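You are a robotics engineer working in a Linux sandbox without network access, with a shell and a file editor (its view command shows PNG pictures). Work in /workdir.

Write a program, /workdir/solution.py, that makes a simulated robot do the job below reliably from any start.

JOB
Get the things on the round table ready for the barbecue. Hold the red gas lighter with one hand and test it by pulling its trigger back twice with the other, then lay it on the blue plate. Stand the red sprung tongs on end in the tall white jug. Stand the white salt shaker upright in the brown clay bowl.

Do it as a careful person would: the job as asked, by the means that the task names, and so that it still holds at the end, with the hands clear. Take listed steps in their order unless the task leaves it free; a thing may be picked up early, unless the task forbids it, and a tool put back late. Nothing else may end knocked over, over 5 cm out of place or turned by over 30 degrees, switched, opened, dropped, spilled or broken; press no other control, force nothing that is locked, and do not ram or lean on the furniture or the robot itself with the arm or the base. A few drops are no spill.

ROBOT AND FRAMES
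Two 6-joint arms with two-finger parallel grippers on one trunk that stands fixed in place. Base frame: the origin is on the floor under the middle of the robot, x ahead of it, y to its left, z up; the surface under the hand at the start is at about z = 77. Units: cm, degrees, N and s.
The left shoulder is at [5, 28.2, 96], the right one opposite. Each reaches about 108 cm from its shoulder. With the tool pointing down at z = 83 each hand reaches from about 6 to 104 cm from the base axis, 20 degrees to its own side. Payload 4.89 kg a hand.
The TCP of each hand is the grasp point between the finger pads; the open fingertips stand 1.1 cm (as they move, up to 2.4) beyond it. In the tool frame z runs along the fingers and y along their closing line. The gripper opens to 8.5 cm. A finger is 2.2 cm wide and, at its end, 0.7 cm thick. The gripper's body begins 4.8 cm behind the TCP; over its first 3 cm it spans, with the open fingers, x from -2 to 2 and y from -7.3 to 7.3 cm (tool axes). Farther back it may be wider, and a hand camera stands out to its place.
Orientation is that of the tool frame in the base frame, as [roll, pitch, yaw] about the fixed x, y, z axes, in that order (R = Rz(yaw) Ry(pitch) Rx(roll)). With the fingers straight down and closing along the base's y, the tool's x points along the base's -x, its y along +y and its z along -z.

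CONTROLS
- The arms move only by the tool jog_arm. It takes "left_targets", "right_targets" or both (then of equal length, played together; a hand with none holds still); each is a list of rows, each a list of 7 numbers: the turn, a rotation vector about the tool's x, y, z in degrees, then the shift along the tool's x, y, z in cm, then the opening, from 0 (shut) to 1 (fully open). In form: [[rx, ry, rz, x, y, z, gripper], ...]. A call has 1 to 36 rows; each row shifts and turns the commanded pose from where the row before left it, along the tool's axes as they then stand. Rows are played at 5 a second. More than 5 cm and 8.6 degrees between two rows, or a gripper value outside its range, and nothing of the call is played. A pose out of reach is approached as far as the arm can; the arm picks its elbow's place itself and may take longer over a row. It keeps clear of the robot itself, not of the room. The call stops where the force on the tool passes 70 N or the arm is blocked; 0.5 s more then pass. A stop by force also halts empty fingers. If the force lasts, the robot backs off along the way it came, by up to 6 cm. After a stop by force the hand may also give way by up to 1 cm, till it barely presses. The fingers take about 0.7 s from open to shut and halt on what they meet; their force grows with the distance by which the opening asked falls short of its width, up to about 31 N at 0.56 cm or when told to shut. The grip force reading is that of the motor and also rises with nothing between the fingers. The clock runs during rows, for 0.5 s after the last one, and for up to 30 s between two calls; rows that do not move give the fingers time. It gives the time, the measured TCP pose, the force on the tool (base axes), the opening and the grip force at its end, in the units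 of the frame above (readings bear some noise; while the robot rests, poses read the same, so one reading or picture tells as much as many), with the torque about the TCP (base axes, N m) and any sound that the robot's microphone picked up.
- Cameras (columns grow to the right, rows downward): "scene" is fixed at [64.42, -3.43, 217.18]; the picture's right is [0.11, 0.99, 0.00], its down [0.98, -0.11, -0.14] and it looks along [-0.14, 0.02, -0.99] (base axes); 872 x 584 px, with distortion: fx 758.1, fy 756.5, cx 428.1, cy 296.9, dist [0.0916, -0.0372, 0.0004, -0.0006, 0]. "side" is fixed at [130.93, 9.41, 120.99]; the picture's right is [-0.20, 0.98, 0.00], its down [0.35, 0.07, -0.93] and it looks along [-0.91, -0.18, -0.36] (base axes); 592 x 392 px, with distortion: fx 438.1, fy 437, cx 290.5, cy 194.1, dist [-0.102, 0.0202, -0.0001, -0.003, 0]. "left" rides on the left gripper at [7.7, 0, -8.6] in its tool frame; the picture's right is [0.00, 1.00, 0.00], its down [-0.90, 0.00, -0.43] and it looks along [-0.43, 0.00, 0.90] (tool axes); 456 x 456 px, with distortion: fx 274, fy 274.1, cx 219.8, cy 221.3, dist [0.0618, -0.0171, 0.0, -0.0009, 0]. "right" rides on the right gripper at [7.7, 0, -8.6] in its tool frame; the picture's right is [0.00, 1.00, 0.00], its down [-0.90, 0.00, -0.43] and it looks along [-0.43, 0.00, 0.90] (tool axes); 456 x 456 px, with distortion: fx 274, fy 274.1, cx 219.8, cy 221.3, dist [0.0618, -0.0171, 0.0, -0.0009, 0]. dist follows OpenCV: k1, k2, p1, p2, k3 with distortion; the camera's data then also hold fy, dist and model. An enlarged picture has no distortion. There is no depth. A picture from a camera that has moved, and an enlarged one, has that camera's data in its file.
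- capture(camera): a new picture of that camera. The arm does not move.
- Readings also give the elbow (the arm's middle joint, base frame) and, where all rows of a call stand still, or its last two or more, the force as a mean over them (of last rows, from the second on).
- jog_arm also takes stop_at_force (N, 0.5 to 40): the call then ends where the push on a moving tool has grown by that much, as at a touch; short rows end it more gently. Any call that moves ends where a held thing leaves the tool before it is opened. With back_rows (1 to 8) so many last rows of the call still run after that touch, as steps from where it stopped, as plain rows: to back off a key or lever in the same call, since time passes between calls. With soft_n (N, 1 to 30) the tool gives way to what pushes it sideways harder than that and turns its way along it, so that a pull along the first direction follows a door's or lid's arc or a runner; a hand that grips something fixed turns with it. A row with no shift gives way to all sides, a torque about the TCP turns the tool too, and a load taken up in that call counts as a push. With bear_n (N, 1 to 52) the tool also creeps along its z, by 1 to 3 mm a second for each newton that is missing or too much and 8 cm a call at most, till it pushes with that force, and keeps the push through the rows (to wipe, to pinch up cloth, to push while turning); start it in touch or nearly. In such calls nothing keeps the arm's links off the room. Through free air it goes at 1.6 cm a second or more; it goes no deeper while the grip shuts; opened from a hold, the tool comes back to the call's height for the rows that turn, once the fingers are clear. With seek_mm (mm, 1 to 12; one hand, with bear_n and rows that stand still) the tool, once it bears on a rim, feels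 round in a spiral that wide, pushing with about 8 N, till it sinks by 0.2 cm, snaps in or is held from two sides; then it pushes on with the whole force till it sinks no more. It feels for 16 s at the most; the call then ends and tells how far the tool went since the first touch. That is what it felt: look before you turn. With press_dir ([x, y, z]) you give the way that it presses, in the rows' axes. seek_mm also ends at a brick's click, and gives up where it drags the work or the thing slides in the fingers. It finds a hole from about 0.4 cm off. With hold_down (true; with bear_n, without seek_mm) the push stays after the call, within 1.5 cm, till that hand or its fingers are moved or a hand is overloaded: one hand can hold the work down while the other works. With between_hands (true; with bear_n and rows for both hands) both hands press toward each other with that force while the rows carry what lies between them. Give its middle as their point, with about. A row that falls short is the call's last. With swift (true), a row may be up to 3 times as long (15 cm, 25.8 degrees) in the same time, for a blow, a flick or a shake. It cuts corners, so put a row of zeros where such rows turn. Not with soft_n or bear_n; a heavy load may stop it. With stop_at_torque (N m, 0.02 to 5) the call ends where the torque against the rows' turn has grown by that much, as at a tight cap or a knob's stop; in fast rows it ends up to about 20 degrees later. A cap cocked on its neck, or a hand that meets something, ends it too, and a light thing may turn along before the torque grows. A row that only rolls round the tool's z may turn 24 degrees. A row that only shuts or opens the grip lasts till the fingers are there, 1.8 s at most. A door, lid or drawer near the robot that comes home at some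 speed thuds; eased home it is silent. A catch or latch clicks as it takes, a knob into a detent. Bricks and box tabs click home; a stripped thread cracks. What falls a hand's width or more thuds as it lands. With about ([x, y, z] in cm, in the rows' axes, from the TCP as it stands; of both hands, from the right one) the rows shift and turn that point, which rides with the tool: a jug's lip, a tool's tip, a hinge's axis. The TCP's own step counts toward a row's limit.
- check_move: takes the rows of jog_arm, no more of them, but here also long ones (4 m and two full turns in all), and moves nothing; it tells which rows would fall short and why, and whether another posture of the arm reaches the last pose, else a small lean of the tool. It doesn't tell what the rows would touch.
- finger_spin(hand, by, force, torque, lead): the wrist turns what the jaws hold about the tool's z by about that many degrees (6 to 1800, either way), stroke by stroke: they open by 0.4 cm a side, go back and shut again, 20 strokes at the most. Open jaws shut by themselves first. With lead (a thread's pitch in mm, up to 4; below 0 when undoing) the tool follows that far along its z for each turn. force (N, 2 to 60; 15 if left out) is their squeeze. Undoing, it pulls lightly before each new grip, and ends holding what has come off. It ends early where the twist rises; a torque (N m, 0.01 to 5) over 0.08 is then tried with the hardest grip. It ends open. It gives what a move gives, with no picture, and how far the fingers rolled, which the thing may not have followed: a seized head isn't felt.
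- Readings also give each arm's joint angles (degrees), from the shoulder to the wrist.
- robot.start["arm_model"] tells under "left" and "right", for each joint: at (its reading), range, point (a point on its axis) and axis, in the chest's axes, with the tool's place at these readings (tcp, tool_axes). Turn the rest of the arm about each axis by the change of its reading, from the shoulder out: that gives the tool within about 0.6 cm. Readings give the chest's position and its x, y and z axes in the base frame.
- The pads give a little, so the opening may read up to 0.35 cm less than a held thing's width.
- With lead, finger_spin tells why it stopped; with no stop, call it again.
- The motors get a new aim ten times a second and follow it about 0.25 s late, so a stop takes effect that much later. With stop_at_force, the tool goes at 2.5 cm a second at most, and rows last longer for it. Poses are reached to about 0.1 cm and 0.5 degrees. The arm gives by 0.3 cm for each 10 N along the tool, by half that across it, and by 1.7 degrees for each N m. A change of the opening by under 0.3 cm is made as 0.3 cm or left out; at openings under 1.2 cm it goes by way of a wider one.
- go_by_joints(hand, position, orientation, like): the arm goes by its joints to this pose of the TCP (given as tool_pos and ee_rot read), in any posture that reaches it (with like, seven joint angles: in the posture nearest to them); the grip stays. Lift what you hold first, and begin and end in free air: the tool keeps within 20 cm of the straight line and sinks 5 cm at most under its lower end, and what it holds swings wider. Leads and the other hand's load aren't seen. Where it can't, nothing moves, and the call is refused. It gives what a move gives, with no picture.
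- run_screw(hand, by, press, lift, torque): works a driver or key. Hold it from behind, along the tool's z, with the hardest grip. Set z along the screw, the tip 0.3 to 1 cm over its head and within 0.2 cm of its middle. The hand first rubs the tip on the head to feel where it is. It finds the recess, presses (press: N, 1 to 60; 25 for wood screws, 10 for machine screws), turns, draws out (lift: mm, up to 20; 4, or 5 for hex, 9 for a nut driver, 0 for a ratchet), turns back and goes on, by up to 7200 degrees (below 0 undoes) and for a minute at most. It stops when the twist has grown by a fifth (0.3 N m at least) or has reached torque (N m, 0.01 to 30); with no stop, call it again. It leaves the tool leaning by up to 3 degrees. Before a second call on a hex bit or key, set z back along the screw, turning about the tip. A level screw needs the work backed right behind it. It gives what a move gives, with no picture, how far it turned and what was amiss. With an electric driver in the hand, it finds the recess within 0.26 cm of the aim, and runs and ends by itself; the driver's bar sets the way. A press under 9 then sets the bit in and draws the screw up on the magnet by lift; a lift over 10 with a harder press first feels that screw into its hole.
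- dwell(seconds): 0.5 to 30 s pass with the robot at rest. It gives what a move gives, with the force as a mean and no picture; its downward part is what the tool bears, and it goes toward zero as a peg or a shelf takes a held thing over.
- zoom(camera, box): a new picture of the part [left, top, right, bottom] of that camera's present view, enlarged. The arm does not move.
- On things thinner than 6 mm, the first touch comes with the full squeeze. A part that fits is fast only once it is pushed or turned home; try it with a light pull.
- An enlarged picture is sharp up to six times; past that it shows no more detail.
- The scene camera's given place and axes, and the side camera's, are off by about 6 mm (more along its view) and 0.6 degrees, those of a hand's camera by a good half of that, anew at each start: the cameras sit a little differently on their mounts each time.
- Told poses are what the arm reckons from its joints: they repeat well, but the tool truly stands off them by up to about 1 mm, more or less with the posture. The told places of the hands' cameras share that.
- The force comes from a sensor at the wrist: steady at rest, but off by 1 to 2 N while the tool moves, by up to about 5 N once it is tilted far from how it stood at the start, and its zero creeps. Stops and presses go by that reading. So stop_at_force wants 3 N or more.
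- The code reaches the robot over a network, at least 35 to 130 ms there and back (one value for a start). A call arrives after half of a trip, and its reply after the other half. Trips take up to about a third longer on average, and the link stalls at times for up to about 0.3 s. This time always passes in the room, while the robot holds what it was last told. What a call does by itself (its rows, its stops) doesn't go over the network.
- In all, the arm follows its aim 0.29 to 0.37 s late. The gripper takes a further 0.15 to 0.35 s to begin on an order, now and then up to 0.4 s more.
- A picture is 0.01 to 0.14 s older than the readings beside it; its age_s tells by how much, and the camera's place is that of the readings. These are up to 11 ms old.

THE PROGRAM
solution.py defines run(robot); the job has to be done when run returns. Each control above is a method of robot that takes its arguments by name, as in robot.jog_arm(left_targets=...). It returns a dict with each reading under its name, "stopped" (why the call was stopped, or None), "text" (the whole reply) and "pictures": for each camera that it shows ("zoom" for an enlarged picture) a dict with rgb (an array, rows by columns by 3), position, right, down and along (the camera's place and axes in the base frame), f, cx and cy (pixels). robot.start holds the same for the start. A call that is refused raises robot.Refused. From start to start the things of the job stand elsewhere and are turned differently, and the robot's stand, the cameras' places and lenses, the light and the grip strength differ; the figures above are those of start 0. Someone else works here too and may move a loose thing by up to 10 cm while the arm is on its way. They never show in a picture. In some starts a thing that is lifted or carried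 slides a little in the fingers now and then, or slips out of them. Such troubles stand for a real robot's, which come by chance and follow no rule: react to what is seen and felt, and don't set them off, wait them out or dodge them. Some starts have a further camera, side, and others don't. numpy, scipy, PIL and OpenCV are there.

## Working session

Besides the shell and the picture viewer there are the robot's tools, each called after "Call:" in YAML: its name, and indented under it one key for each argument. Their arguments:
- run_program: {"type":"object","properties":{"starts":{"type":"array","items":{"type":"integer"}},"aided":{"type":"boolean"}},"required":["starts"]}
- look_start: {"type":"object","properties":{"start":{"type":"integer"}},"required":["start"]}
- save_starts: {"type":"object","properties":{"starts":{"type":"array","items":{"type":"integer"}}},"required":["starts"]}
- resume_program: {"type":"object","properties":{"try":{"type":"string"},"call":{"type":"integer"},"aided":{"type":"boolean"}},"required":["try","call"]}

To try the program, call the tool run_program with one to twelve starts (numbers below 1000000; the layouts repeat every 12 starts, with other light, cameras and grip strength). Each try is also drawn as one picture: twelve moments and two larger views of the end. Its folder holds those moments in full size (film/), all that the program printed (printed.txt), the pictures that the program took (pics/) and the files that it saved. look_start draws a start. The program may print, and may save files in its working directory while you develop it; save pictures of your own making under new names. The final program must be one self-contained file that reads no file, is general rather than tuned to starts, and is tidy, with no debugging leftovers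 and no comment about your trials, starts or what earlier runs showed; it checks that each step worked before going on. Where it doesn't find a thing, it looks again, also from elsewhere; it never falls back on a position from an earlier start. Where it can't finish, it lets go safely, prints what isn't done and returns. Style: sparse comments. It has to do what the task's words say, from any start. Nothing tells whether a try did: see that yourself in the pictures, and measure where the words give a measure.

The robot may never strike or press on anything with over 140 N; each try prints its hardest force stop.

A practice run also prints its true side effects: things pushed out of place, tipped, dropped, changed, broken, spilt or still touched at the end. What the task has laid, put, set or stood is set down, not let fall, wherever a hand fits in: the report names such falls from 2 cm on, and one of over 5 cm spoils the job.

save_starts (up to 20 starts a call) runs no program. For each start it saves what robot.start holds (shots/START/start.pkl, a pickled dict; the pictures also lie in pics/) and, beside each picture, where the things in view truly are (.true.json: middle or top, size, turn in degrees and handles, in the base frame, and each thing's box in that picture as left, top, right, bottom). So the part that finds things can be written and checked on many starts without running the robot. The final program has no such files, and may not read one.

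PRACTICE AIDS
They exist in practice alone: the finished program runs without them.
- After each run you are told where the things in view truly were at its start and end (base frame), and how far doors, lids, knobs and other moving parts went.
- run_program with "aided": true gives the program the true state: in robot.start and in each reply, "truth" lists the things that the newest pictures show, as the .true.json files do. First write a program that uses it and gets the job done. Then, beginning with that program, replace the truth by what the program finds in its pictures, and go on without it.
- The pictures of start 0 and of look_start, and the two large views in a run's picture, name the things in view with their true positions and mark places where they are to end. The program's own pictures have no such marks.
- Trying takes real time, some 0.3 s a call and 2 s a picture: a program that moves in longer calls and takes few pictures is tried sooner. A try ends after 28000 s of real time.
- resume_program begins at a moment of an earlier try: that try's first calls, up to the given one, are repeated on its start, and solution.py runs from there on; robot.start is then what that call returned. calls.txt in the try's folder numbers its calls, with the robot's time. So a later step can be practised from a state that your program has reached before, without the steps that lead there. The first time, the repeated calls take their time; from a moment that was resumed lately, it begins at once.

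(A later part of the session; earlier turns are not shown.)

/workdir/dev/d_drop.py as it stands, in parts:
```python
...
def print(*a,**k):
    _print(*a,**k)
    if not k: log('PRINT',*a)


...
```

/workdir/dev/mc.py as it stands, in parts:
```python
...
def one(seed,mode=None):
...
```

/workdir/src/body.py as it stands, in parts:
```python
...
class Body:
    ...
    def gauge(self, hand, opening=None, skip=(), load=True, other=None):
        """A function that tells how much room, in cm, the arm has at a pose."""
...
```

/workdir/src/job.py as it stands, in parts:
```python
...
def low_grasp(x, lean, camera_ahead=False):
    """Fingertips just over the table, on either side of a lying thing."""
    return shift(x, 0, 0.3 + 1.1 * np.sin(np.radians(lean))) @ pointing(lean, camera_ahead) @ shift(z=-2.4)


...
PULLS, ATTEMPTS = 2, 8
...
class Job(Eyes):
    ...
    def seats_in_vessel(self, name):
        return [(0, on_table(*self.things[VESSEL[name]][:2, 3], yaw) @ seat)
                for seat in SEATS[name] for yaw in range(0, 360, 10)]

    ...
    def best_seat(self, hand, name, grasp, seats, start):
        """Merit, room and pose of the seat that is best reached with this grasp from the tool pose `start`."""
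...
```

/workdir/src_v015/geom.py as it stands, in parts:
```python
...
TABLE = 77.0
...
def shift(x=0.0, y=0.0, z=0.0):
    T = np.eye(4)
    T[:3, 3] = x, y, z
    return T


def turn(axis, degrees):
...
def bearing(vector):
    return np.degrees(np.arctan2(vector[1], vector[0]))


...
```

```bash
cd /workdir && cat > /tmp/t.py <<'E'
__name__='x';exec(open('/workdir/dev/mc.py').read())
_p=Job.plan
def plan(s,name):
    h,g=_p(s,name);T=s.things[name];W=T@g
    sys.stderr.write(f"  salt at {T[:2,3].round()} foot yaw {bearing(-T[:3,2]):.0f} {h} tool {W[:3,2].round(2)} axis-lean {np.degrees(np.arccos(-g[2,2])):.0f} seat {np.round(s.best_seat(h,name,g,s.seats_in_vessel(name),W)[:2],1)}\n");return h,g
Job.plan=plan
for seed in (8,53): ATTEMPTS=3;j,m=one(seed,'salt');print(m[:60],j.things['bowl'][:2,3])
arm=j.arms['right']
for lean in (0,15,30,40,50,60,70):
    ok=[]
    for d in np.arange(60,125,.5):
        T=shift(*arm.base[:2],TABLE)@turn('z',25)@shift(d)@low_grasp(0.3,lean,True);j.things={};j.clutter=np.zeros((0,4))
        if j.gauge('right',6.5)(T)>0: ok.append(d)
    print(lean,ok[-1:] , j.gauge('right',6.5)(shift(*arm.base[:2],TABLE)@turn('z',25)@shift(90)@low_grasp(0.3,lean,True)))
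E
python3 /tmp/t.py 2>&1
```

```text
  salt at [ 89. -11.] foot yaw 115 right tool [-0.  0. -1.] axis-lean 90 seat [-inf -inf]
  salt at [ 89. -11.] foot yaw 115 right tool [-0.  0. -1.] axis-lean 90 seat [-inf -inf]
  salt at [51.  3.] foot yaw 120 left tool [-0.  0. -1.] axis-lean 90 seat [-inf -inf]
  salt at [51.  3.] foot yaw 120 left tool [-0.  0. -1.] axis-lean 90 seat [-inf -inf]
  salt at [63. -5.] foot yaw -120 right tool [-0.  0. -1.] axis-lean 90 seat [-inf -inf]
  salt at [63. -5.] foot yaw -120 right tool [-0.  0. -1.] axis-lean 90 seat [-inf -inf]
  salt at [51. -3.] foot yaw -120 right tool [-0. -0. -1.] axis-lean 90 seat [-inf -inf]
  salt at [51. -3.] foot yaw -120 right tool [-0. -0. -1.] axis-lean 90 seat [-inf -inf]
8 lay 8 [1, [91.0, -14.0], 89] FAIL [False] rows 326 cpu 8 t [68.1  -3.95]
53 lay 5 [1, [65.0, -2.0], 71] FAIL [False] rows 286 cpu 7 t [73.65 -9.55]
0 [np.float64(91.5)] 0.883470488489472
15 [np.float64(98.5)] 0.9835826883822634
30 [np.float64(104.0)] 0.9253461867033153
40 [np.float64(107.0)] 0.7794614205407768
50 [np.float64(108.5)] 0.53843631119328
60 [] -0.18640387149190474
70 [] -5.216034956768894
```

```bash
cd /workdir && wc -l src/*.py && cat src/geom.py src/body.py
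```

```text
  251 src/body.py
  166 src/eyes.py
  180 src/geom.py
  408 src/job.py
  401 src/view.py
 1406 total
"""Barbecue table: test the lighter and lay it on the plate, stand the tongs in the jug, the salt in the bowl.

Units are cm, degrees and N. Poses are 4 x 4 matrices in the base frame.
"""
import itertools

import cv2
import numpy as np
from scipy.optimize import minimize
from scipy.spatial.transform import Rotation

TABLE = 77.0
HANDS = ("right", "left")
OTHER = {"right": "left", "left": "right"}
FULL_OPEN = 8.5


# ---------------------------------------------------------------- poses

def shift(x=0.0, y=0.0, z=0.0):
    T = np.eye(4)
    T[:3, 3] = x, y, z
    return T


def turn(axis, degrees):
    i = "xyz".index(axis)
    j, k = (i + 1) % 3, (i + 2) % 3
    c, s = np.cos(np.radians(degrees)), np.sin(np.radians(degrees))
    T = np.eye(4)
    T[j, j], T[j, k], T[k, j], T[k, k] = c, -s, s, c
    return T


def inverse(T):
    return np.linalg.inv(T)


def apply(T, points):
    return np.asarray(points, float) @ T[:3, :3].T + T[:3, 3]


def on_table(x, y, yaw=0.0):
    return shift(x, y, TABLE) @ turn("z", yaw)


def heading(T):
    return np.degrees(np.arctan2(T[1, 0], T[0, 0]))


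def bearing(vector):
    return np.degrees(np.arctan2(vector[1], vector[0]))


def apart(A, B):
    """Distance and angle between two poses."""
    cos = (np.trace(A[:3, :3].T @ B[:3, :3]) - 1) / 2
    return np.linalg.norm(A[:3, 3] - B[:3, 3]), np.degrees(np.arccos(np.clip(cos, -1, 1)))


def straight(A, B, step=4.0, angle=7.5):
    """Poses along the straight way from A to B, without A."""
    d, a = apart(A, B)
    n = int(max(1, np.ceil(d / step), np.ceil(a / angle)))
    vec = Rotation.from_matrix(A[:3, :3].T @ B[:3, :3]).as_rotvec()
    parts = np.arange(1, n + 1)[:, None] / n
    out = np.tile(np.eye(4), (n, 1, 1))
    out[:, :3, :3] = A[:3, :3] @ Rotation.from_rotvec(parts * vec).as_matrix()
    out[:, :3, 3] = A[:3, 3] + parts * (B[:3, 3] - A[:3, 3])
    return list(out)


def pointing(lean, camera_ahead=False):
    """Tool pointing down and leaning toward +x, with its camera on the -x side unless ahead."""
    return turn("y", 180 - lean) @ turn("z", 180 * camera_ahead)


def chain(a, b, radius, n):
    return [(*p, radius) for p in np.linspace(a, b, n)]


def moved(T, spheres):
    return np.column_stack([apply(T, spheres[:, :3]), spheres[:, 3]])


def sphere_gap(a, b):
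    return (np.linalg.norm(a[:, None, :3] - b[None, :, :3], axis=2) - a[:, None, 3] - b[None, :, 3]).min()


def post_gap(spheres, posts):
    """Least gap between spheres (x, y, z, r) and upright cylinders (x, y, top, r)."""
    if not len(posts):
        return np.inf
    side = np.hypot(spheres[:, None, 0] - posts[:, 0], spheres[:, None, 1] - posts[:, 1]) - posts[:, 3]
    above = spheres[:, None, 2] - posts[:, 2]
    gap = np.hypot(np.maximum(side, 0), np.maximum(above, 0)) + np.minimum(np.maximum(side, above), 0)
    return (gap - spheres[:, None, 3]).min()


# ---------------------------------------------------------------- the robot's build

UPPER_ARM, FOREARM, WRIST_OFFSET, WRIST, HAND_LENGTH = 42.5, 39.2, 13.4, 10.0, 24.2
JOINT_RANGE = np.array([[-170, 170], [-95, 112], [4, 164], [-66, 273], [10, 170], [-175, 175]])
STAND = np.array([(0, y, 80, 18) for y in range(-45, 46, 10)] + [(-4, 0, 200, 5)], float)
FINGER_SPHERES = 12


def finger_reach(opening):
    return np.interp(opening, [2.6, 4.3, 6.0, 8.5], [2.4, 2.2, 1.9, 1.1])


def hand_spheres(opening):
    tip, y = finger_reach(opening), opening / 2
    knuckle = np.array([0, 4.7 + 0.12 * opening, tip - 9.0 - 0.13 * opening])
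    pads = [(x, s * (y + out), tip - back, r) for s in (-1, 1) for x in (-0.5, 0.5)
            for out, back, r in ((0.35, 0.6, 0.6), (0.65, 1.9, 0.75), (0.7, 3.2, 0.8))]
    links = [p for s in (-1, 1) for p in chain((0, s * (y + 1.4), tip - 5.3), knuckle * (1, s, 1), 1.9, 3)]
    body = chain((0, -2, -7), (0, 2, -7), 2.3, 3) + chain((0, 0, -11.7), (0, 0, -26), 4.1, 6)
    box = [(-4.4, y, z, 1.5) for y in (-0.7, 0.7) for z in (-9.3, -11.3)]
    camera = [(8.3, 0, -10.3, 2.3), (5.3, 0, -12.2, 1.2)]
    return np.array(pads + links + body + box + camera)


class Arm:
    """Kinematics of one arm, elbow up; the left arm is the right one's mirror image."""

    def __init__(self, hand, start):
        self.mirror = np.array([1, 1 if hand == "right" else -1, 1])
        self.base = np.add(start["chest position"], start["arm_model"][hand]["point"][0])

    def joints(self, T):
        x, y, z = T[:3, :3].T * self.mirror * self.mirror[:, None]
        w = (T[:3, 3] - self.base) * self.mirror - HAND_LENGTH * z
        radius = np.hypot(w[0], w[1])
        if radius < WRIST_OFFSET + 6:
            return None
        pan = np.arctan2(w[1], w[0]) - np.arcsin(WRIST_OFFSET / radius)
        ahead, inward = np.array([np.cos(pan), np.sin(pan), 0]), np.array([-np.sin(pan), np.cos(pan), 0])
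        pitch = np.arctan2(z @ ahead, -z[2])
        link = np.cos(pitch) * ahead + (0, 0, np.sin(pitch))
        w = w - WRIST * link
        cos = ((w @ ahead) ** 2 + w[2] ** 2 - UPPER_ARM ** 2 - FOREARM ** 2) / (2 * UPPER_ARM * FOREARM)
        if abs(cos) > 1:
            return None
        elbow = np.arccos(cos)
        lift = np.arctan2(w @ ahead, w[2]) - np.arctan2(FOREARM * np.sin(elbow), UPPER_ARM + FOREARM * cos)
        roll = np.arctan2(link @ y, -link @ x)
        return np.degrees([pan, lift, elbow, lift + elbow + pitch, np.arccos(z @ inward), roll])

    def frames(self, q):
        shoulder = turn("z", q[0]) @ turn("y", q[1])
        elbow = shoulder @ shift(z=UPPER_ARM) @ turn("y", q[2])
        wrist = elbow @ shift(z=FOREARM) @ turn("y", -q[3]) @ shift(y=WRIST_OFFSET)
        tool = wrist @ shift(x=WRIST) @ turn("x", 90 - q[4]) @ pointing(0) @ turn("z", q[5]) @ shift(z=HAND_LENGTH)
        flip = np.diag([*self.mirror, 1])
        return [shift(*self.base) @ flip @ T for T in (shoulder, elbow, wrist, tool @ flip)]

    def pose(self, q):
        return self.frames(q)[3]

    LINKS = [np.array(chain((0, 2, 0), (0, 15, 0), 6.5, 3) + chain((0, 13.8, 7), (0, 13.8, 36), 5.2, 8)),
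             np.array(chain((0, 2, 0), (0, 15, 0), 6.3, 4) + chain((0, 0.7, 6), (0, 0.7, 34), 4.1, 9)),
             np.array(chain((0, -14.5, 0), (0, -3, 0), 4.4, 4) + chain((-2, 0, 0), (7, 0, 0), 4.4, 4))]

    def spheres(self, q):
        """Upper arm, forearm and wrist."""
        return [moved(T, link) for T, link in zip(self.frames(q), self.LINKS)]

    @staticmethod
    def slack(q):
        """Room to the joints' ends, 4 degrees counting as 1 cm."""
        return min((q - JOINT_RANGE[:, 0]).min(), (JOINT_RANGE[:, 1] - q).min()) / 4

    def by_joints(self, A, B):
        qa, qb = self.joints(A), self.joints(B)
        if qa is None or qb is None:
            return None
        fine = [self.pose(q) for q in np.linspace(qa, qb, 9)]
        n = max(len(straight(a, b, 1, 2)) for a, b in zip(fine, fine[1:])) * 8 // 4 + 1
        return [self.pose(q) for q in np.linspace(qa, qb, n + 1)[1:]]


# ---------------------------------------------------------------- the things

TRIGGER = np.array([2.05, 0, 2.93])
TONGS_LENGTH = 24.5
JUG_FLOOR, JUG_HEIGHT = 0.4, 16.0
BOWL_FLOOR, BOWL_HEIGHT = 0.5, 6.1
PLATE_FLOOR, PLATE_HEIGHT = 1.0, 2.3
RADIUS = {"table": 55.0, "plate": 10.8, "bowl": 7.2, "jug": 5.1}
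HEIGHT = {"table": 0.0, "plate": PLATE_HEIGHT, "bowl": BOWL_HEIGHT, "jug": JUG_HEIGHT}
SIZE = {"lighter": (9.0, 2.6, 2.2), "tongs": (27.0, 1.4, 3.0), "salt": (3.7, 3.7, 7.7)}
SAG = {"lighter": 1.0, "tongs": 3.5, "salt": 3.5}  # how far a load may slide down in the fingers and still be held


def ring(radius, top, thickness, n):
    return [(radius * np.cos(a), radius * np.sin(a), top, thickness) for a in np.arange(n) * 2 * np.pi / n]


# A thing's origin is under it. Lighter: x from the middle of its body along the wand.
# Tongs: x from the start of the red sleeves to the tips. Jug: x toward the handle.
SPHERES = {
    "lighter": np.array(chain((-3.3, 0, 1.1), (3.3, 0, 1.1), 1.5, 5) + chain((5.5, 0, 1.1), (13.5, 0, 1.1), 0.7, 7)),
    "tongs": np.array([p for s in (-1, 1) for p in chain((-2.7, 0, 1.5), (23.5, s * 3.3, 1.5), 1.0, 16)]),
    "salt": np.array(chain((0, 0, 1.8), (0, 0, 6.0), 1.9, 4)),
}
SPHERES["pepper"] = SPHERES["salt"]
# The ways in which a thing can come to rest on a level surface, the usual one first.
LYING = shift(3.85, 0, 1.9) @ turn("y", -90)
RESTS = {
    "lighter": [shift(z=z) @ turn("y", pitch) @ turn("x", roll) @ shift(z=-1.1)
                for z, pitch, roll in ((1.1, 0, 0), (1.3, 0, 90), (1.3, 0, -90), (1.7, -7, 180))],
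    "tongs": [np.eye(4)],
    "salt": [np.eye(4), LYING],
}
POSTS = {
    "plate": np.array(ring(10.2, PLATE_HEIGHT, 0.9, 40) + [(0, 0, 0.8, 10)]),
    "bowl": np.array(ring(6.9, BOWL_HEIGHT, 0.7, 36) + ring(5.6, 3.3, 0.8, 20) + [(0, 0, 1, 5)]),
    "jug": np.array(ring(4.7, JUG_HEIGHT, 0.6, 28) + chain((6, 0, 14), (8.7, 0, 14), 1.0, 3)),
    "standing tongs": np.array([(0, 0, 28.5, 6.5)]),
}


def toppled(T):
    return T[2, 2] < 0.5


def width_in(name, grasp):
    return np.linalg.norm(grasp[:3, 1] * SIZE[name])


def posts_of(name, T):
    if name in POSTS:
        return moved(T, POSTS[name])
    spheres = moved(T, SPHERES[name])
    spheres[:, 2] += spheres[:, 3]
    return spheres


# ---------------------------------------------------------------- moving

AMPLE = 2.5


class Setback(Exception):
    """A step went otherwise than planned; the scene has to be looked at afresh."""


class Body:
    """The two arms, what they hold and what they must keep clear of."""

    def __init__(self, robot):
        self.robot, self.now = robot, robot.start
        self.arms = {hand: Arm(hand, robot.start) for hand in HANDS}
        self.asked = dict.fromkeys(HANDS, FULL_OPEN)
        self.loads = {}
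        self.things = {}
        self.clutter = np.zeros((0, 4))
        self.heard = ""

    def pose(self, hand):
        T = shift(*self.now[hand + "_tool_pos"])
        T[:3, :3] = Rotation.from_euler("xyz", self.now[hand + "_ee_rot"], degrees=True).as_matrix()
        return T

    def opening(self, hand):
        return self.now[hand + "_opening"]

    def spheres(self, hand, T=None, load=True):
        if T is None:
            T, q = self.pose(hand), np.delete(self.now[hand + "_joint angles"], 2)
        else:
            q = self.arms[hand].joints(T)
        parts = self.arms[hand].spheres(q) + [moved(T, hand_spheres(self.opening(hand)))]
        if load and hand in self.loads:
            name, grasp = self.loads[hand]
            parts.append(moved(T @ inverse(grasp), SPHERES[name]))
        return np.vstack(parts)

    def posts(self, skip=()):
        held = [name for name, _ in self.loads.values()]
        return np.vstack([STAND] + [posts_of(name, T) for name, T in self.things.items() if name not in (*skip, *held)])

    def gauge(self, hand, opening=None, skip=(), load=True, other=None):
        """A function that tells how much room, in cm, the arm has at a pose."""
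        arm, posts = self.arms[hand], self.posts(skip)
        shape = hand_spheres(self.opening(hand) if opening is None else opening)
        cargo, sag = np.zeros((0, 4)), 0
        if load and hand in self.loads:
            name, grasp = self.loads[hand]
            cargo, sag = moved(inverse(grasp), SPHERES[name]), SAG[name]
        other = self.spheres(OTHER[hand]) if other is None else other

        def room(T):
            q = arm.joints(T)
            if q is None:
                return -np.inf
            upper, fore, wrist = arm.spheres(q)
            tool = moved(T, np.vstack([shape, cargo]))
            every = np.vstack([tool, tool[len(shape):] - (0, 0, sag, 0), upper[3:], fore, wrist])
            low = every[:, 2] - every[:, 3] - TABLE
            low[:FINGER_SPHERES] += AMPLE
            near = every[low < posts[len(STAND):, 2].max(initial=TABLE) - TABLE + 2 * AMPLE + 2]
            return min(arm.slack(q), low.min(), 80 - (abs(every[:, 1]) + every[:, 3]).max(),
                       post_gap(every, STAND), post_gap(near, posts) if len(near) else np.inf,
                       sphere_gap(every, other), sphere_gap(tool, upper), sphere_gap(tool, fore[:-2]) + 1,
                       max(post_gap(every, self.clutter), 0.2))
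        return room

    def within_reach(self, hand, T):
        """The pose, drawn toward the arm's base as far as the elbow needs."""
        arm = self.arms[hand]
        inward = (arm.base - T[:3, 3]) * (1, 1, 0)
        for distance in np.arange(0, 40, 0.5):
            drawn = shift(*inward * distance / np.linalg.norm(inward)) @ T
            q = arm.joints(drawn)
            if q is not None and q[2] > 14:
                return drawn
        return T

    def ways(self, hand, start, goal):
        """Ways from start to goal, the low and direct ones first."""
        arm = self.arms[hand]

        def raised(T, z):
            return self.within_reach(hand, shift(z=z - T[2, 3]) @ T) if z > T[2, 3] else T

        low = min(start[2, 3], goal[2, 3])
        stops = [[start, goal]]
        stops += [[raised(start, z), raised(goal, z)] for z in low + np.array([3, 6, 10, 15, 21, 28, 36, 45])]
        random = np.random.default_rng(0)
        for _ in range(40):
            a, b = (raised(T, low + random.uniform(0, 35)) for T in (start, goal))
            qa, qb = arm.joints(a), arm.joints(b)
            if qa is not None and qb is not None:
                q = qa + (qb - qa) * random.uniform(0, 1, 6) + random.uniform(-1, 1, 6) * (25, 25, 20, 20, 20, 0)
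                stops.append([a, arm.pose(q), b])
        for points in stops:
            for link in (straight, arm.by_joints):
                legs = [link(a, b) for a, b in zip(points, points[1:])]
                if all(legs):
                    yield (straight(start, points[0]) if points[0] is not start else []) + sum(legs, []) + \
                        (straight(points[-1], goal) if points[-1] is not goal else [])

    def route(self, hand, goal):
        room, start, arm = self.gauge(hand), self.pose(hand), self.arms[hand]
        at_start, at_goal = room(start), room(goal)
        if at_goal < 0:
            return None
        upright = None
        if hand in self.loads and self.loads[hand][0] == "salt":
            upright = inverse(self.loads[hand][1])[:3, 2]
            least = min(start[2, :3] @ upright, goal[2, :3] @ upright) - 0.1
        best, best_path = -np.inf, None
        for path in self.ways(hand, start, goal):
            worst, last = np.inf, arm.joints(start)
            for T in path:
                q = arm.joints(T)
                if q is None or (last is not None and abs(q - last).max() > 30) or worst <= best:
                    break
                if upright is not None and T[2, :3] @ upright < least:
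                    break
                need = min(AMPLE, at_start + 0.1 * sum(apart(T, start)), at_goal + 0.1 * sum(apart(T, goal)))
                worst, last = min(worst, room(T) - need), q
            else:
                if worst > best:
                    best, best_path = worst, path
                if best > -0.3:
                    break
        return best_path if best > -1.8 else None

    def play(self, hand, path, **options):
        """Move through the poses; tells why the arm stopped short, if it did."""
        for first in range(0, len(path), 36):
            rows, last = [], self.pose(hand)
            for T in path[first:first + 36]:
                for part in straight(last, T, 4.9, 8.5):
                    step, last = inverse(last) @ part, part
                    vec = Rotation.from_matrix(step[:3, :3]).as_rotvec(degrees=True)
                    rows.append([*map(float, vec), *map(float, step[:3, 3]), self.asked[hand] / FULL_OPEN])
            for i in range(0, len(rows), 36):
                self.jog(hand, rows[i:i + 36], **options)
                if self.now["stopped"]:
                    return self.now["stopped"]
        return None

    def jog(self, hand, rows, **options):
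        try:
            self.now = self.robot.jog_arm(**{hand + "_targets": rows}, **options)
        except self.robot.Refused as refusal:
            raise Setback(f"a move was refused: {refusal}") from refusal
        self.heard += str(self.now.get("heard") or "")
        for holder, (name, grasp) in list(self.loads.items()):
            if self.opening(holder) < width_in(name, grasp) / 3:
                del self.loads[holder]
                self.things.pop(name, None)
                raise Setback(f"the {name} slipped out of the {holder} hand")

    def follow(self, hand, path):
        stopped = self.play(hand, path)
        if stopped:
            raise Setback(f"the {hand} arm was held up: {stopped}")
        distance, angle = apart(self.pose(hand), path[-1])
        if distance > 1.5 or angle > 6:
            raise Setback(f"the {hand} arm fell short of its aim")

    def slide(self, hand, goal, step=3.0):
        self.follow(hand, straight(self.pose(hand), goal, step))

    def go(self, hand, goal):
        distance, angle = apart(self.pose(hand), goal)
        if distance < 0.3 and angle < 1.5:
            return
        path = self.route(hand, goal)
        if path is None:
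            raise Setback(f"no clear way for the {hand} arm")
        self.follow(hand, path)

    def feel(self, hand, goal, force=4.0, step=0.25):
        """Move slowly toward the goal; tells whether something was touched on the way."""
        return bool(self.play(hand, straight(self.pose(hand), goal, step), stop_at_force=force))

    def grip(self, hand, opening):
        self.asked[hand] = float(opening)
        self.jog(hand, [[0, 0, 0, 0, 0, 0, self.asked[hand] / FULL_OPEN]])

    def rest_pose(self, hand):
        return shift(38, self.arms[hand].base[1], 114) @ pointing(0)

    def park(self, hand):
        self.go(hand, self.rest_pose(hand))
```

```bash
cd /workdir && cat src/job.py | head -420
```

```text
# ---------------------------------------------------------------- the job

def low_grasp(x, lean, camera_ahead=False):
    """Fingertips just over the table, on either side of a lying thing."""
    return shift(x, 0, 0.3 + 1.1 * np.sin(np.radians(lean))) @ pointing(lean, camera_ahead) @ shift(z=-2.4)


def stances(*leans):
    """Leans with the camera's side; in a low lean it has to be on top."""
    return [(lean, ahead) for lean in leans for ahead in (False, True) if ahead or lean <= 30]


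# Costs and tool poses in the thing's frame. The lighter is held beside its trigger, where a pull can't swivel it;
# when it lies on its side, behind the trigger.
GRASPS = {
    "lighter": [(abs(lean - 30) / 40, inverse(rest) @ low_grasp(-2.0 if rest[2, 1] ** 2 > 0.5 else min(lean / 25, 1.2), lean))
                for rest in RESTS["lighter"] for lean in (0, 10, 20, 30, 40)],
    "tongs": [(abs(lean - 25) / 40 + (7.8 - x) / 2, low_grasp(x, lean, ahead))
              for x in (7.8, 4.5) for lean in (5, 15, 25, 35, 45) for ahead in (False, True)],
    "salt": [(lean / 60 + (z - 4.2) / 3, shift(z=z) @ pointing(lean, ahead) @ shift(z=-0.8))
             for z in (4.2, 5.2) for lean, ahead in stances(0, 15, 30, 40, 47, 54, 62)],
    "lying salt": [(lean / 200 + (yaw % 180) / 90, inverse(LYING) @ turn("z", yaw) @ low_grasp(0.3, lean, ahead))
                   for yaw in (0, 90, 180, 270) for lean, ahead in stances(0, 15, 30, 40, 50, 60)],
}
VESSEL = {"lighter": "plate", "tongs": "jug", "salt": "bowl"}
SEATS = {"lighter": [shift(-4.5, 0, PLATE_FLOOR) @ rest for rest in RESTS["lighter"]],
         "tongs": [shift(1.1, 0, JUG_FLOOR + 0.3) @ turn("y", 82) @ shift(-TONGS_LENGTH, 0, -1.5)],
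         "salt": [shift(z=BOWL_FLOOR)]}
RISE = {"lighter": 4.5, "tongs": 22, "salt": 11}
CARRY = {"lighter": 7, "tongs": 38, "salt": 12}
PULLS, ATTEMPTS = 2, 8


def opening_for(name, grasp):
    return min(width_in(name, grasp) + (4.8 if name == "tongs" else 2.8), FULL_OPEN)


def least_room(room, poses, enough=-np.inf):
    least = AMPLE
    for T in poses:
        least = min(least, room(T))
        if least <= enough:
            break
    return least


def poke_for(grasp):
    """The steepest tool pose, in the lighter's frame, with shut fingertips on the trigger and clear of the holder."""
    holder = moved(grasp, hand_spheres(2.6))
    for lean in range(15, 55, 5):
        poke = shift(*TRIGGER + (0.2, 0, 0)) @ pointing(-lean, True) @ shift(-1.1, 0, -2.4)
        if sphere_gap(moved(shift(z=-0.5) @ poke, hand_spheres(0))[FINGER_SPHERES:], holder) > 1.5:
            return poke
    raise Setback("the holding hand covers the trigger")


def over(poke):
    return shift(z=9) @ poke @ shift(z=-3)


class Job(Eyes):
    def __init__(self, robot):
        super().__init__(robot)
        self.tried = []
        self.tests = 0

    def pulls(self):
        return self.heard.count("click")

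    def resting(self, hand):
        return self.spheres(hand, self.rest_pose(hand))

    def held(self, hand):
        return self.pose(hand) @ inverse(self.loads[hand][1])

    # choosing

    def seats_in_vessel(self, name):
        return [(0, on_table(*self.things[VESSEL[name]][:2, 3], yaw) @ seat)
                for seat in SEATS[name] for yaw in range(0, 360, 10)]

    def seats_on_table(self, name):
        """Free places, those in reach of both hands first."""
        posts, seats = np.vstack([self.posts([name]), self.clutter]), []
        for x, y, yaw, rest in itertools.product(range(32, 90, 7), range(-49, 50, 7), range(0, 360, 30), RESTS[name]):
            seat = on_table(x, y, yaw) @ shift(-MIDDLE[name][0]) @ rest
            shape = moved(seat, SPHERES[name])
            if within(shape, self.table, RADIUS["table"] - 5).all() and post_gap(shape, posts) > 4:
                seats.append((np.hypot(x - 55, y) / 30 + 2 * toppled(rest), seat))
        return sorted(seats, key=lambda seat: seat[0])

    def best_seat(self, hand, name, grasp, seats, start):
        """Merit, room and pose of the seat that is best reached with this grasp from the tool pose `start`."""
        arm = self.arms[hand]
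        room = self.gauge(hand, opening_for(name, grasp), skip=[name], load=False, other=self.resting(OTHER[hand]))
        here, best = arm.joints(start), (-np.inf, -np.inf, None)
        for cost, seat in seats:
            T = seat @ grasp
            q = arm.joints(T)
            if q is not None:
                travel = abs(q - (q if here is None else here))
                cost += travel[3:].sum() / 300 + 3 * (travel[5] > 180)
                if AMPLE - cost > best[0]:
                    least = least_room(room, (T, shift(z=RISE[name]) @ T, T @ shift(z=-7)), max(best[0] + cost, 0))
                    if least > 0 and least - cost > best[0]:
                        best = least - cost, least, seat
        return best

    def plan(self, name):
        """The hand and grasp with most room, both where the thing is and where it goes."""
        pose, best, seats = self.things[name], (-np.inf, None, None), self.seats_in_vessel(name)
        kind = "lying salt" if name == "salt" and toppled(pose) else name
        for hand, (cost, grasp) in itertools.product(HANDS, GRASPS[kind]):
            room = self.gauge(hand, opening_for(name, grasp), skip=[name], other=self.resting(OTHER[hand]))

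            def rated(grasp):
                T = pose @ grasp
                least = least_room(room, (T @ shift(z=-back) for back in (0, 4.5, 9)), 0)
                stretch = np.linalg.norm((T @ shift(z=-10))[:2, 3] - self.arms[hand].base[:2])
                repeats = sum(by == hand and np.less(apart(T, old), (2, 25)).all() for by, old in self.tried)
                return least - stretch / 200 - 0.6 * repeats if least > 0 else -np.inf

            if kind == "salt":
                grasp = max((turn("z", yaw) @ grasp for yaw in range(0, 360, 10)), key=rated)
            merit = rated(grasp)
            if 0.8 * merit + 0.2 * AMPLE - cost > best[0]:
                there = max(self.best_seat(hand, name, grasp, seats, pose @ grasp)[0], -6)
                merit = 0.8 * min(merit, there) + 0.2 * max(merit, there) - cost
                if merit > best[0]:
                    best = merit, hand, grasp
        if best[1] is None:
            raise Setback(f"neither hand can get at the {name}")
        return best[1:]

    def station(self, hand):
        """Where to hold the lighter so that the other hand reaches its trigger."""
        arm, grasp, room = self.arms[hand], self.loads[hand][1], self.gauge(hand)
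        poke, here, best = poke_for(grasp), self.pose(hand), (-np.inf, None)
        for roll, yaw, x, y, z in itertools.product((0, 45, -45, 90, -90), (0, -25, 25, -60, 60, -100, 100, -140, 140),
                                                    (42, 52, 62), (0, -10, 10, -20, 20), (84, 88, 94, 102)):
            T = shift(x, y, z) @ turn("z", 90 * arm.mirror[1] + yaw) @ turn("x", roll)
            cost = (z - 84) / 15 + abs(yaw) / 100 + bool(roll) + np.linalg.norm((T - here)[:2, 3]) / 60
            least = least_room(room, [T @ grasp]) if AMPLE - cost > best[0] else 0
            if least > 0 and least - cost > best[0]:
                holder = np.vstack(arm.spheres(arm.joints(T @ grasp)))
                least = min(least, least_room(self.gauge(OTHER[hand], other=holder), (T @ poke, T @ over(poke))))
                if least > 0 and least - cost > best[0]:
                    best = least - cost, T @ grasp
        if best[1] is None:
            raise Setback("there is no room to test the lighter")
        return best[1]

    # checking

    def still_there(self, hand, name):
        """Refine a thing's pose from right before it; false if it has gone."""
        view, T = self.view(hand), self.things[name]
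        if name != "salt":
            (score, seen), sure = fit_lying([view], name, T), SURE[name]
        elif toppled(T):
            (score, seen), sure = fit_lying_shaker(view, T), 0.5
        else:
            (score, seen), sure = fit_shaker(view, T[:3, 3], 0.9)[:2], 0.72
        if score < sure or np.less((1.2, 8), apart(seen, T)).any():
            return False
        self.things[name] = seen
        return True

    def refit(self, hand, views, model):
        """Find out how the load now sits in the fingers; false if the views don't show it."""
        overlap, T = fit_held(views, model, self.held(hand), self.pose(hand))
        if overlap > 0.45:
            self.loads[hand] = self.loads[hand][0], inverse(T) @ self.pose(hand)
        return overlap > 0.45

    def vessel_stays(self, view, vessel):
        """Whether the vessel is where it was, or None if the view doesn't show it."""
        T = self.spot(view, vessel, self.things[vessel][:3, 3], 13)[1]
        if T is None:
            return None
        stays = bool(apart(T, self.things[vessel])[0] < 1.5)
        if not stays:
            self.notice(vessel, T)
        return stays

    def lined_up(self, hand, seat):
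        """Check from the side, with the free hand, that the load will come down on its seat."""
        name, grasp = self.loads[hand]
        vessel, watcher = VESSEL[name], OTHER[hand]
        target = apply(self.things[vessel], MIDDLE[vessel]) + (0, 0, 8 * (name == "tongs"))
        sides = [(bearing(self.pose(hand)[:3, 1]) + off + flip, abs(off) / 60)
                 for flip in (0, 180) for off in (0, -20, 20, -40, 40, *(() if name == "tongs" else (-70, 70)))]
        sweep = [self.spheres(hand, T) for T in (None, seat @ grasp, seat @ grasp @ shift(z=-7))]
        for view in self.views_of(watcher, target, 50 if name == "tongs" else 35, 45, 3,
                                  bearings=sides, skip=[vessel], other=np.vstack(sweep)):
            stays = self.vessel_stays(view, vessel)
            if stays is not None and (name != "tongs" or self.refit(hand, [view], "shut tongs")):
                return stays and apart(inverse(self.loads[hand][1]) @ shift(TONGS_LENGTH),
                                       inverse(grasp) @ shift(TONGS_LENGTH))[0] < 1.5
        before = self.things[vessel]
        self.locate(vessel, watcher)
        return apart(before, self.things[vessel])[0] < 1.5

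    def in_place(self, name):
        vessel = VESSEL[name]
        hand = self.nearest_hands(vessel)[0]
        self.make_room(hand)
        target = apply(self.things[vessel], MIDDLE[vessel])
        for view in self.views_of(hand, target, 25, 38, 3, skip=[name, vessel, "standing tongs"]):
            if self.vessel_stays(view, vessel) is None:
                continue
            middle = self.things[vessel][:3, 3]
            if name == "lighter":
                overlap, seen = fit_lying([view], name, self.things[name])
                done = overlap > SURE[name] and within(apply(seen, (4.5, 0, 1.1)), middle, 3.5)
            elif name == "tongs":
                mouth = grid(middle, 4, 0.2, TABLE + JUG_HEIGHT)
                done = (view.sample(view.red, mouth)[within(mouth, middle, 4.2)] > 1).mean() > 0.04
            else:
                done = any(score > SURE[name] for score, _, _ in find_shakers(view, middle, 3, BOWL_FLOOR))
            if done:
                return True
        return False

    # acting

    def lift(self, hand, height):
        T = self.pose(hand)
        if T[2, 3] < TABLE + height:
            self.slide(hand, self.within_reach(hand, shift(z=TABLE + height - T[2, 3]) @ T), 1.5)

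    def pick(self, name):
        self.locate(name, self.plan(name)[0] if name in self.things and name not in self.handled else None)
        if name == "tongs":
            self.things.pop("standing tongs", None)
        if name in self.handled and name in RED_PARTS:
            self.inspect(name)
        hand, grasp = self.plan(name)
        self.tried.append((hand, self.things[name] @ grasp))
        self.make_room(hand)
        self.grip(hand, opening_for(name, grasp))
        for move, back in ((self.go, 9), (self.slide, 4.5)):
            move(hand, self.things[name] @ grasp @ shift(z=-back))
            if not self.still_there(hand, name):
                raise Setback(f"lost sight of the {name} on the way there")
        goal = self.things[name] @ grasp
        self.handled.add(name)
        self.slide(hand, goal @ shift(z=-4))
        self.feel(hand, goal, 5, 0.4)
        if apart(self.pose(hand), goal)[0] > 0.7:
            raise Setback(f"the fingers met something on their way to the {name}")
        self.grip(hand, 0)
        if abs(self.opening(hand) - width_in(name, grasp)) > 0.7:
            raise Setback(f"the fingers missed the {name}")
        self.loads[hand] = name, inverse(self.things[name]) @ self.pose(hand)
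        self.lift(hand, CARRY[name])
        return hand

    def test(self, hand):
        poker = OTHER[hand]
        self.go(hand, self.station(hand))
        self.grip(poker, 0)
        for _ in range(PULLS + 2):
            self.go(poker, self.held(hand) @ over(poke_for(self.loads[hand][1])))
            if self.pulls() >= PULLS:
                break
            if not self.refit(hand, [self.view(poker), self.view(hand)], "lighter"):
                raise Setback("the lighter can't be made out in the hand")
            lighter, poke = self.held(hand), poke_for(self.loads[hand][1])
            self.slide(poker, lighter @ shift(z=1.2) @ poke, 2)
            stroke = [lighter @ shift(z=z) @ poke for z in (*np.linspace(1.1, -1.5, 27), -1.5)]
            self.play(poker, stroke, stop_at_force=5.5, back_rows=1)
            self.slide(poker, lighter @ over(poke), 2)
        if self.pulls() < PULLS:
            raise Setback("the trigger doesn't click")
        self.refit(hand, [self.view(poker), self.view(hand)], "lighter")
        self.park(poker)
        self.grip(poker, FULL_OPEN)

    def lower(self, hand, goal):
        """Let the load down till it bears, as a second push confirms; tells how far over the goal that was."""
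        if self.pose(hand)[2, 3] > goal[2, 3] + 2:
            self.feel(hand, shift(z=2) @ goal, 4, 0.5)
        for _ in range(4):
            before = self.pose(hand)[2, 3]
            if not self.feel(hand, shift(z=-2.5) @ goal, 3.5, 0.15) or before - self.pose(hand)[2, 3] < 0.4:
                break
        return self.pose(hand)[2, 3] - goal[2, 3]

    def release(self, hand, seat):
        name, grasp = self.loads.pop(hand)
        self.things[name] = seat
        self.grip(hand, opening_for(name, grasp))
        self.slide(hand, self.pose(hand) @ shift(z=-7), 1.5)
        self.lift(hand, self.pose(hand)[2, 3] - TABLE + 6)
        self.grip(hand, FULL_OPEN)

    def place(self, hand):
        name = self.loads[hand][0]
        for _ in range(6):
            seat = self.best_seat(hand, *self.loads[hand], self.seats_in_vessel(name), self.pose(hand))[2]
            if seat is None:
                raise Setback(f"the {hand} hand can't reach the {VESSEL[name]} with this grasp")
            hover = shift(z=RISE[name]) @ seat @ self.loads[hand][1]
            if apart(hover, self.pose(hand))[0] > 8:
                self.make_room(hand)
            self.go(hand, hover)
            if not self.lined_up(hand, seat):
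                continue
            goal = seat @ self.loads[hand][1]
            self.slide(hand, shift(z=RISE[name]) @ goal)
            seated = -2 < self.lower(hand, goal) < SAG[name] + 1.5
            if seated and self.vessel_stays(self.view(OTHER[hand]), VESSEL[name]) is not False:
                self.release(hand, seat)
                return
            self.slide(hand, shift(z=RISE[name]) @ goal, 1.5)
        raise Setback(f"the {name} won't go into place")

    def put_aside(self, hand):
        name, grasp = self.loads[hand]
        self.lift(hand, CARRY[name])
        if name != "salt":
            grasp = min((usual for _, usual in GRASPS[name]), key=lambda usual: apart(usual, grasp)[1])
        seat = self.best_seat(hand, name, grasp, self.seats_on_table(name), self.pose(hand))[2]
        if seat is None:
            raise Setback(f"there is no free place for the {name}")
        self.go(hand, self.within_reach(hand, shift(z=RISE[name]) @ seat @ grasp))
        self.lower(hand, seat @ grasp)
        self.release(hand, seat)

    def set_down(self, hand):
        """The last resort: straight down, onto whatever is there."""
        self.lower(hand, shift(z=TABLE + 3 - self.pose(hand)[2, 3]) @ self.pose(hand))
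        self.release(hand, self.held(hand))

    def regroup(self, last=False):
        """Empty the hands and bring them clear of everything."""
        for hand in sorted(HANDS, key=lambda hand: hand in self.loads):
            try:
                if hand in self.loads:
                    (self.set_down if last else self.put_aside)(hand)
                elif self.pose(hand)[2, 3] < TABLE + 22:
                    if self.asked[hand] == 0 and self.opening(hand) > 0.5:
                        self.grip(hand, min(self.opening(hand) + 2.5, FULL_OPEN))
                    self.slide(hand, self.within_reach(hand, self.pose(hand) @ shift(z=-7)), 2)
                self.park(hand)
                self.grip(hand, FULL_OPEN)
            except Setback as setback:
                print(f"While clearing up: {setback}.")

    def persist(self, step, *arguments):
        """Try a step afresh, with empty hands, till it works; false if it never does."""
        for _ in range(ATTEMPTS):
            try:
                if not self.loads:
                    step(*arguments)
                    return True
            except Setback as setback:
                print(f"Setback: {setback}.")
            self.regroup()
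        return False

    def clear_ahead(self):
        """Fetch the salt nearer now if the tongs, once they stand in the jug, would bar the way to it."""
        if {"salt", "bowl", "jug"} <= set(self.things):
            known = self.things
            self.things = {**known, "standing tongs": known["jug"]}
            try:
                self.plan("salt")
                return
            except Setback:
                print("The tongs would bar the way to the salt.")
            finally:
                self.things = known
            self.put_aside(self.pick("salt"))

    def tongs_stand(self):
        self.things.pop("tongs", None)
        self.things["standing tongs"] = self.things["jug"]
        return self.in_place("tongs")

    def bring(self, name):
        self.locate(VESSEL[name])
        if name == "tongs" and name in self.handled and name not in self.things and self.tongs_stand():
            return
        hand = self.pick(name)
        if name == "lighter" and self.pulls() < PULLS and self.tests < ATTEMPTS - 3:
            self.tests += 1
            self.test(hand)
        self.place(hand)
        if not (self.tongs_stand() if name == "tongs" else self.in_place(name)):
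            raise Setback(f"the {name} isn't seen in place")


def run(robot):
    job, undone = Job(robot), []
    job.persist(job.survey)
    for name in VESSEL:
        if name == "tongs":
            job.persist(job.clear_ahead)
        if not job.persist(job.bring, name):
            undone.append(f"putting the {name} in place")
    if job.pulls() < PULLS:
        undone.insert(0, "testing the lighter")
    job.regroup(last=True)
    print("Not done: " + ", ".join(undone) + "." if undone else "All done.")
```

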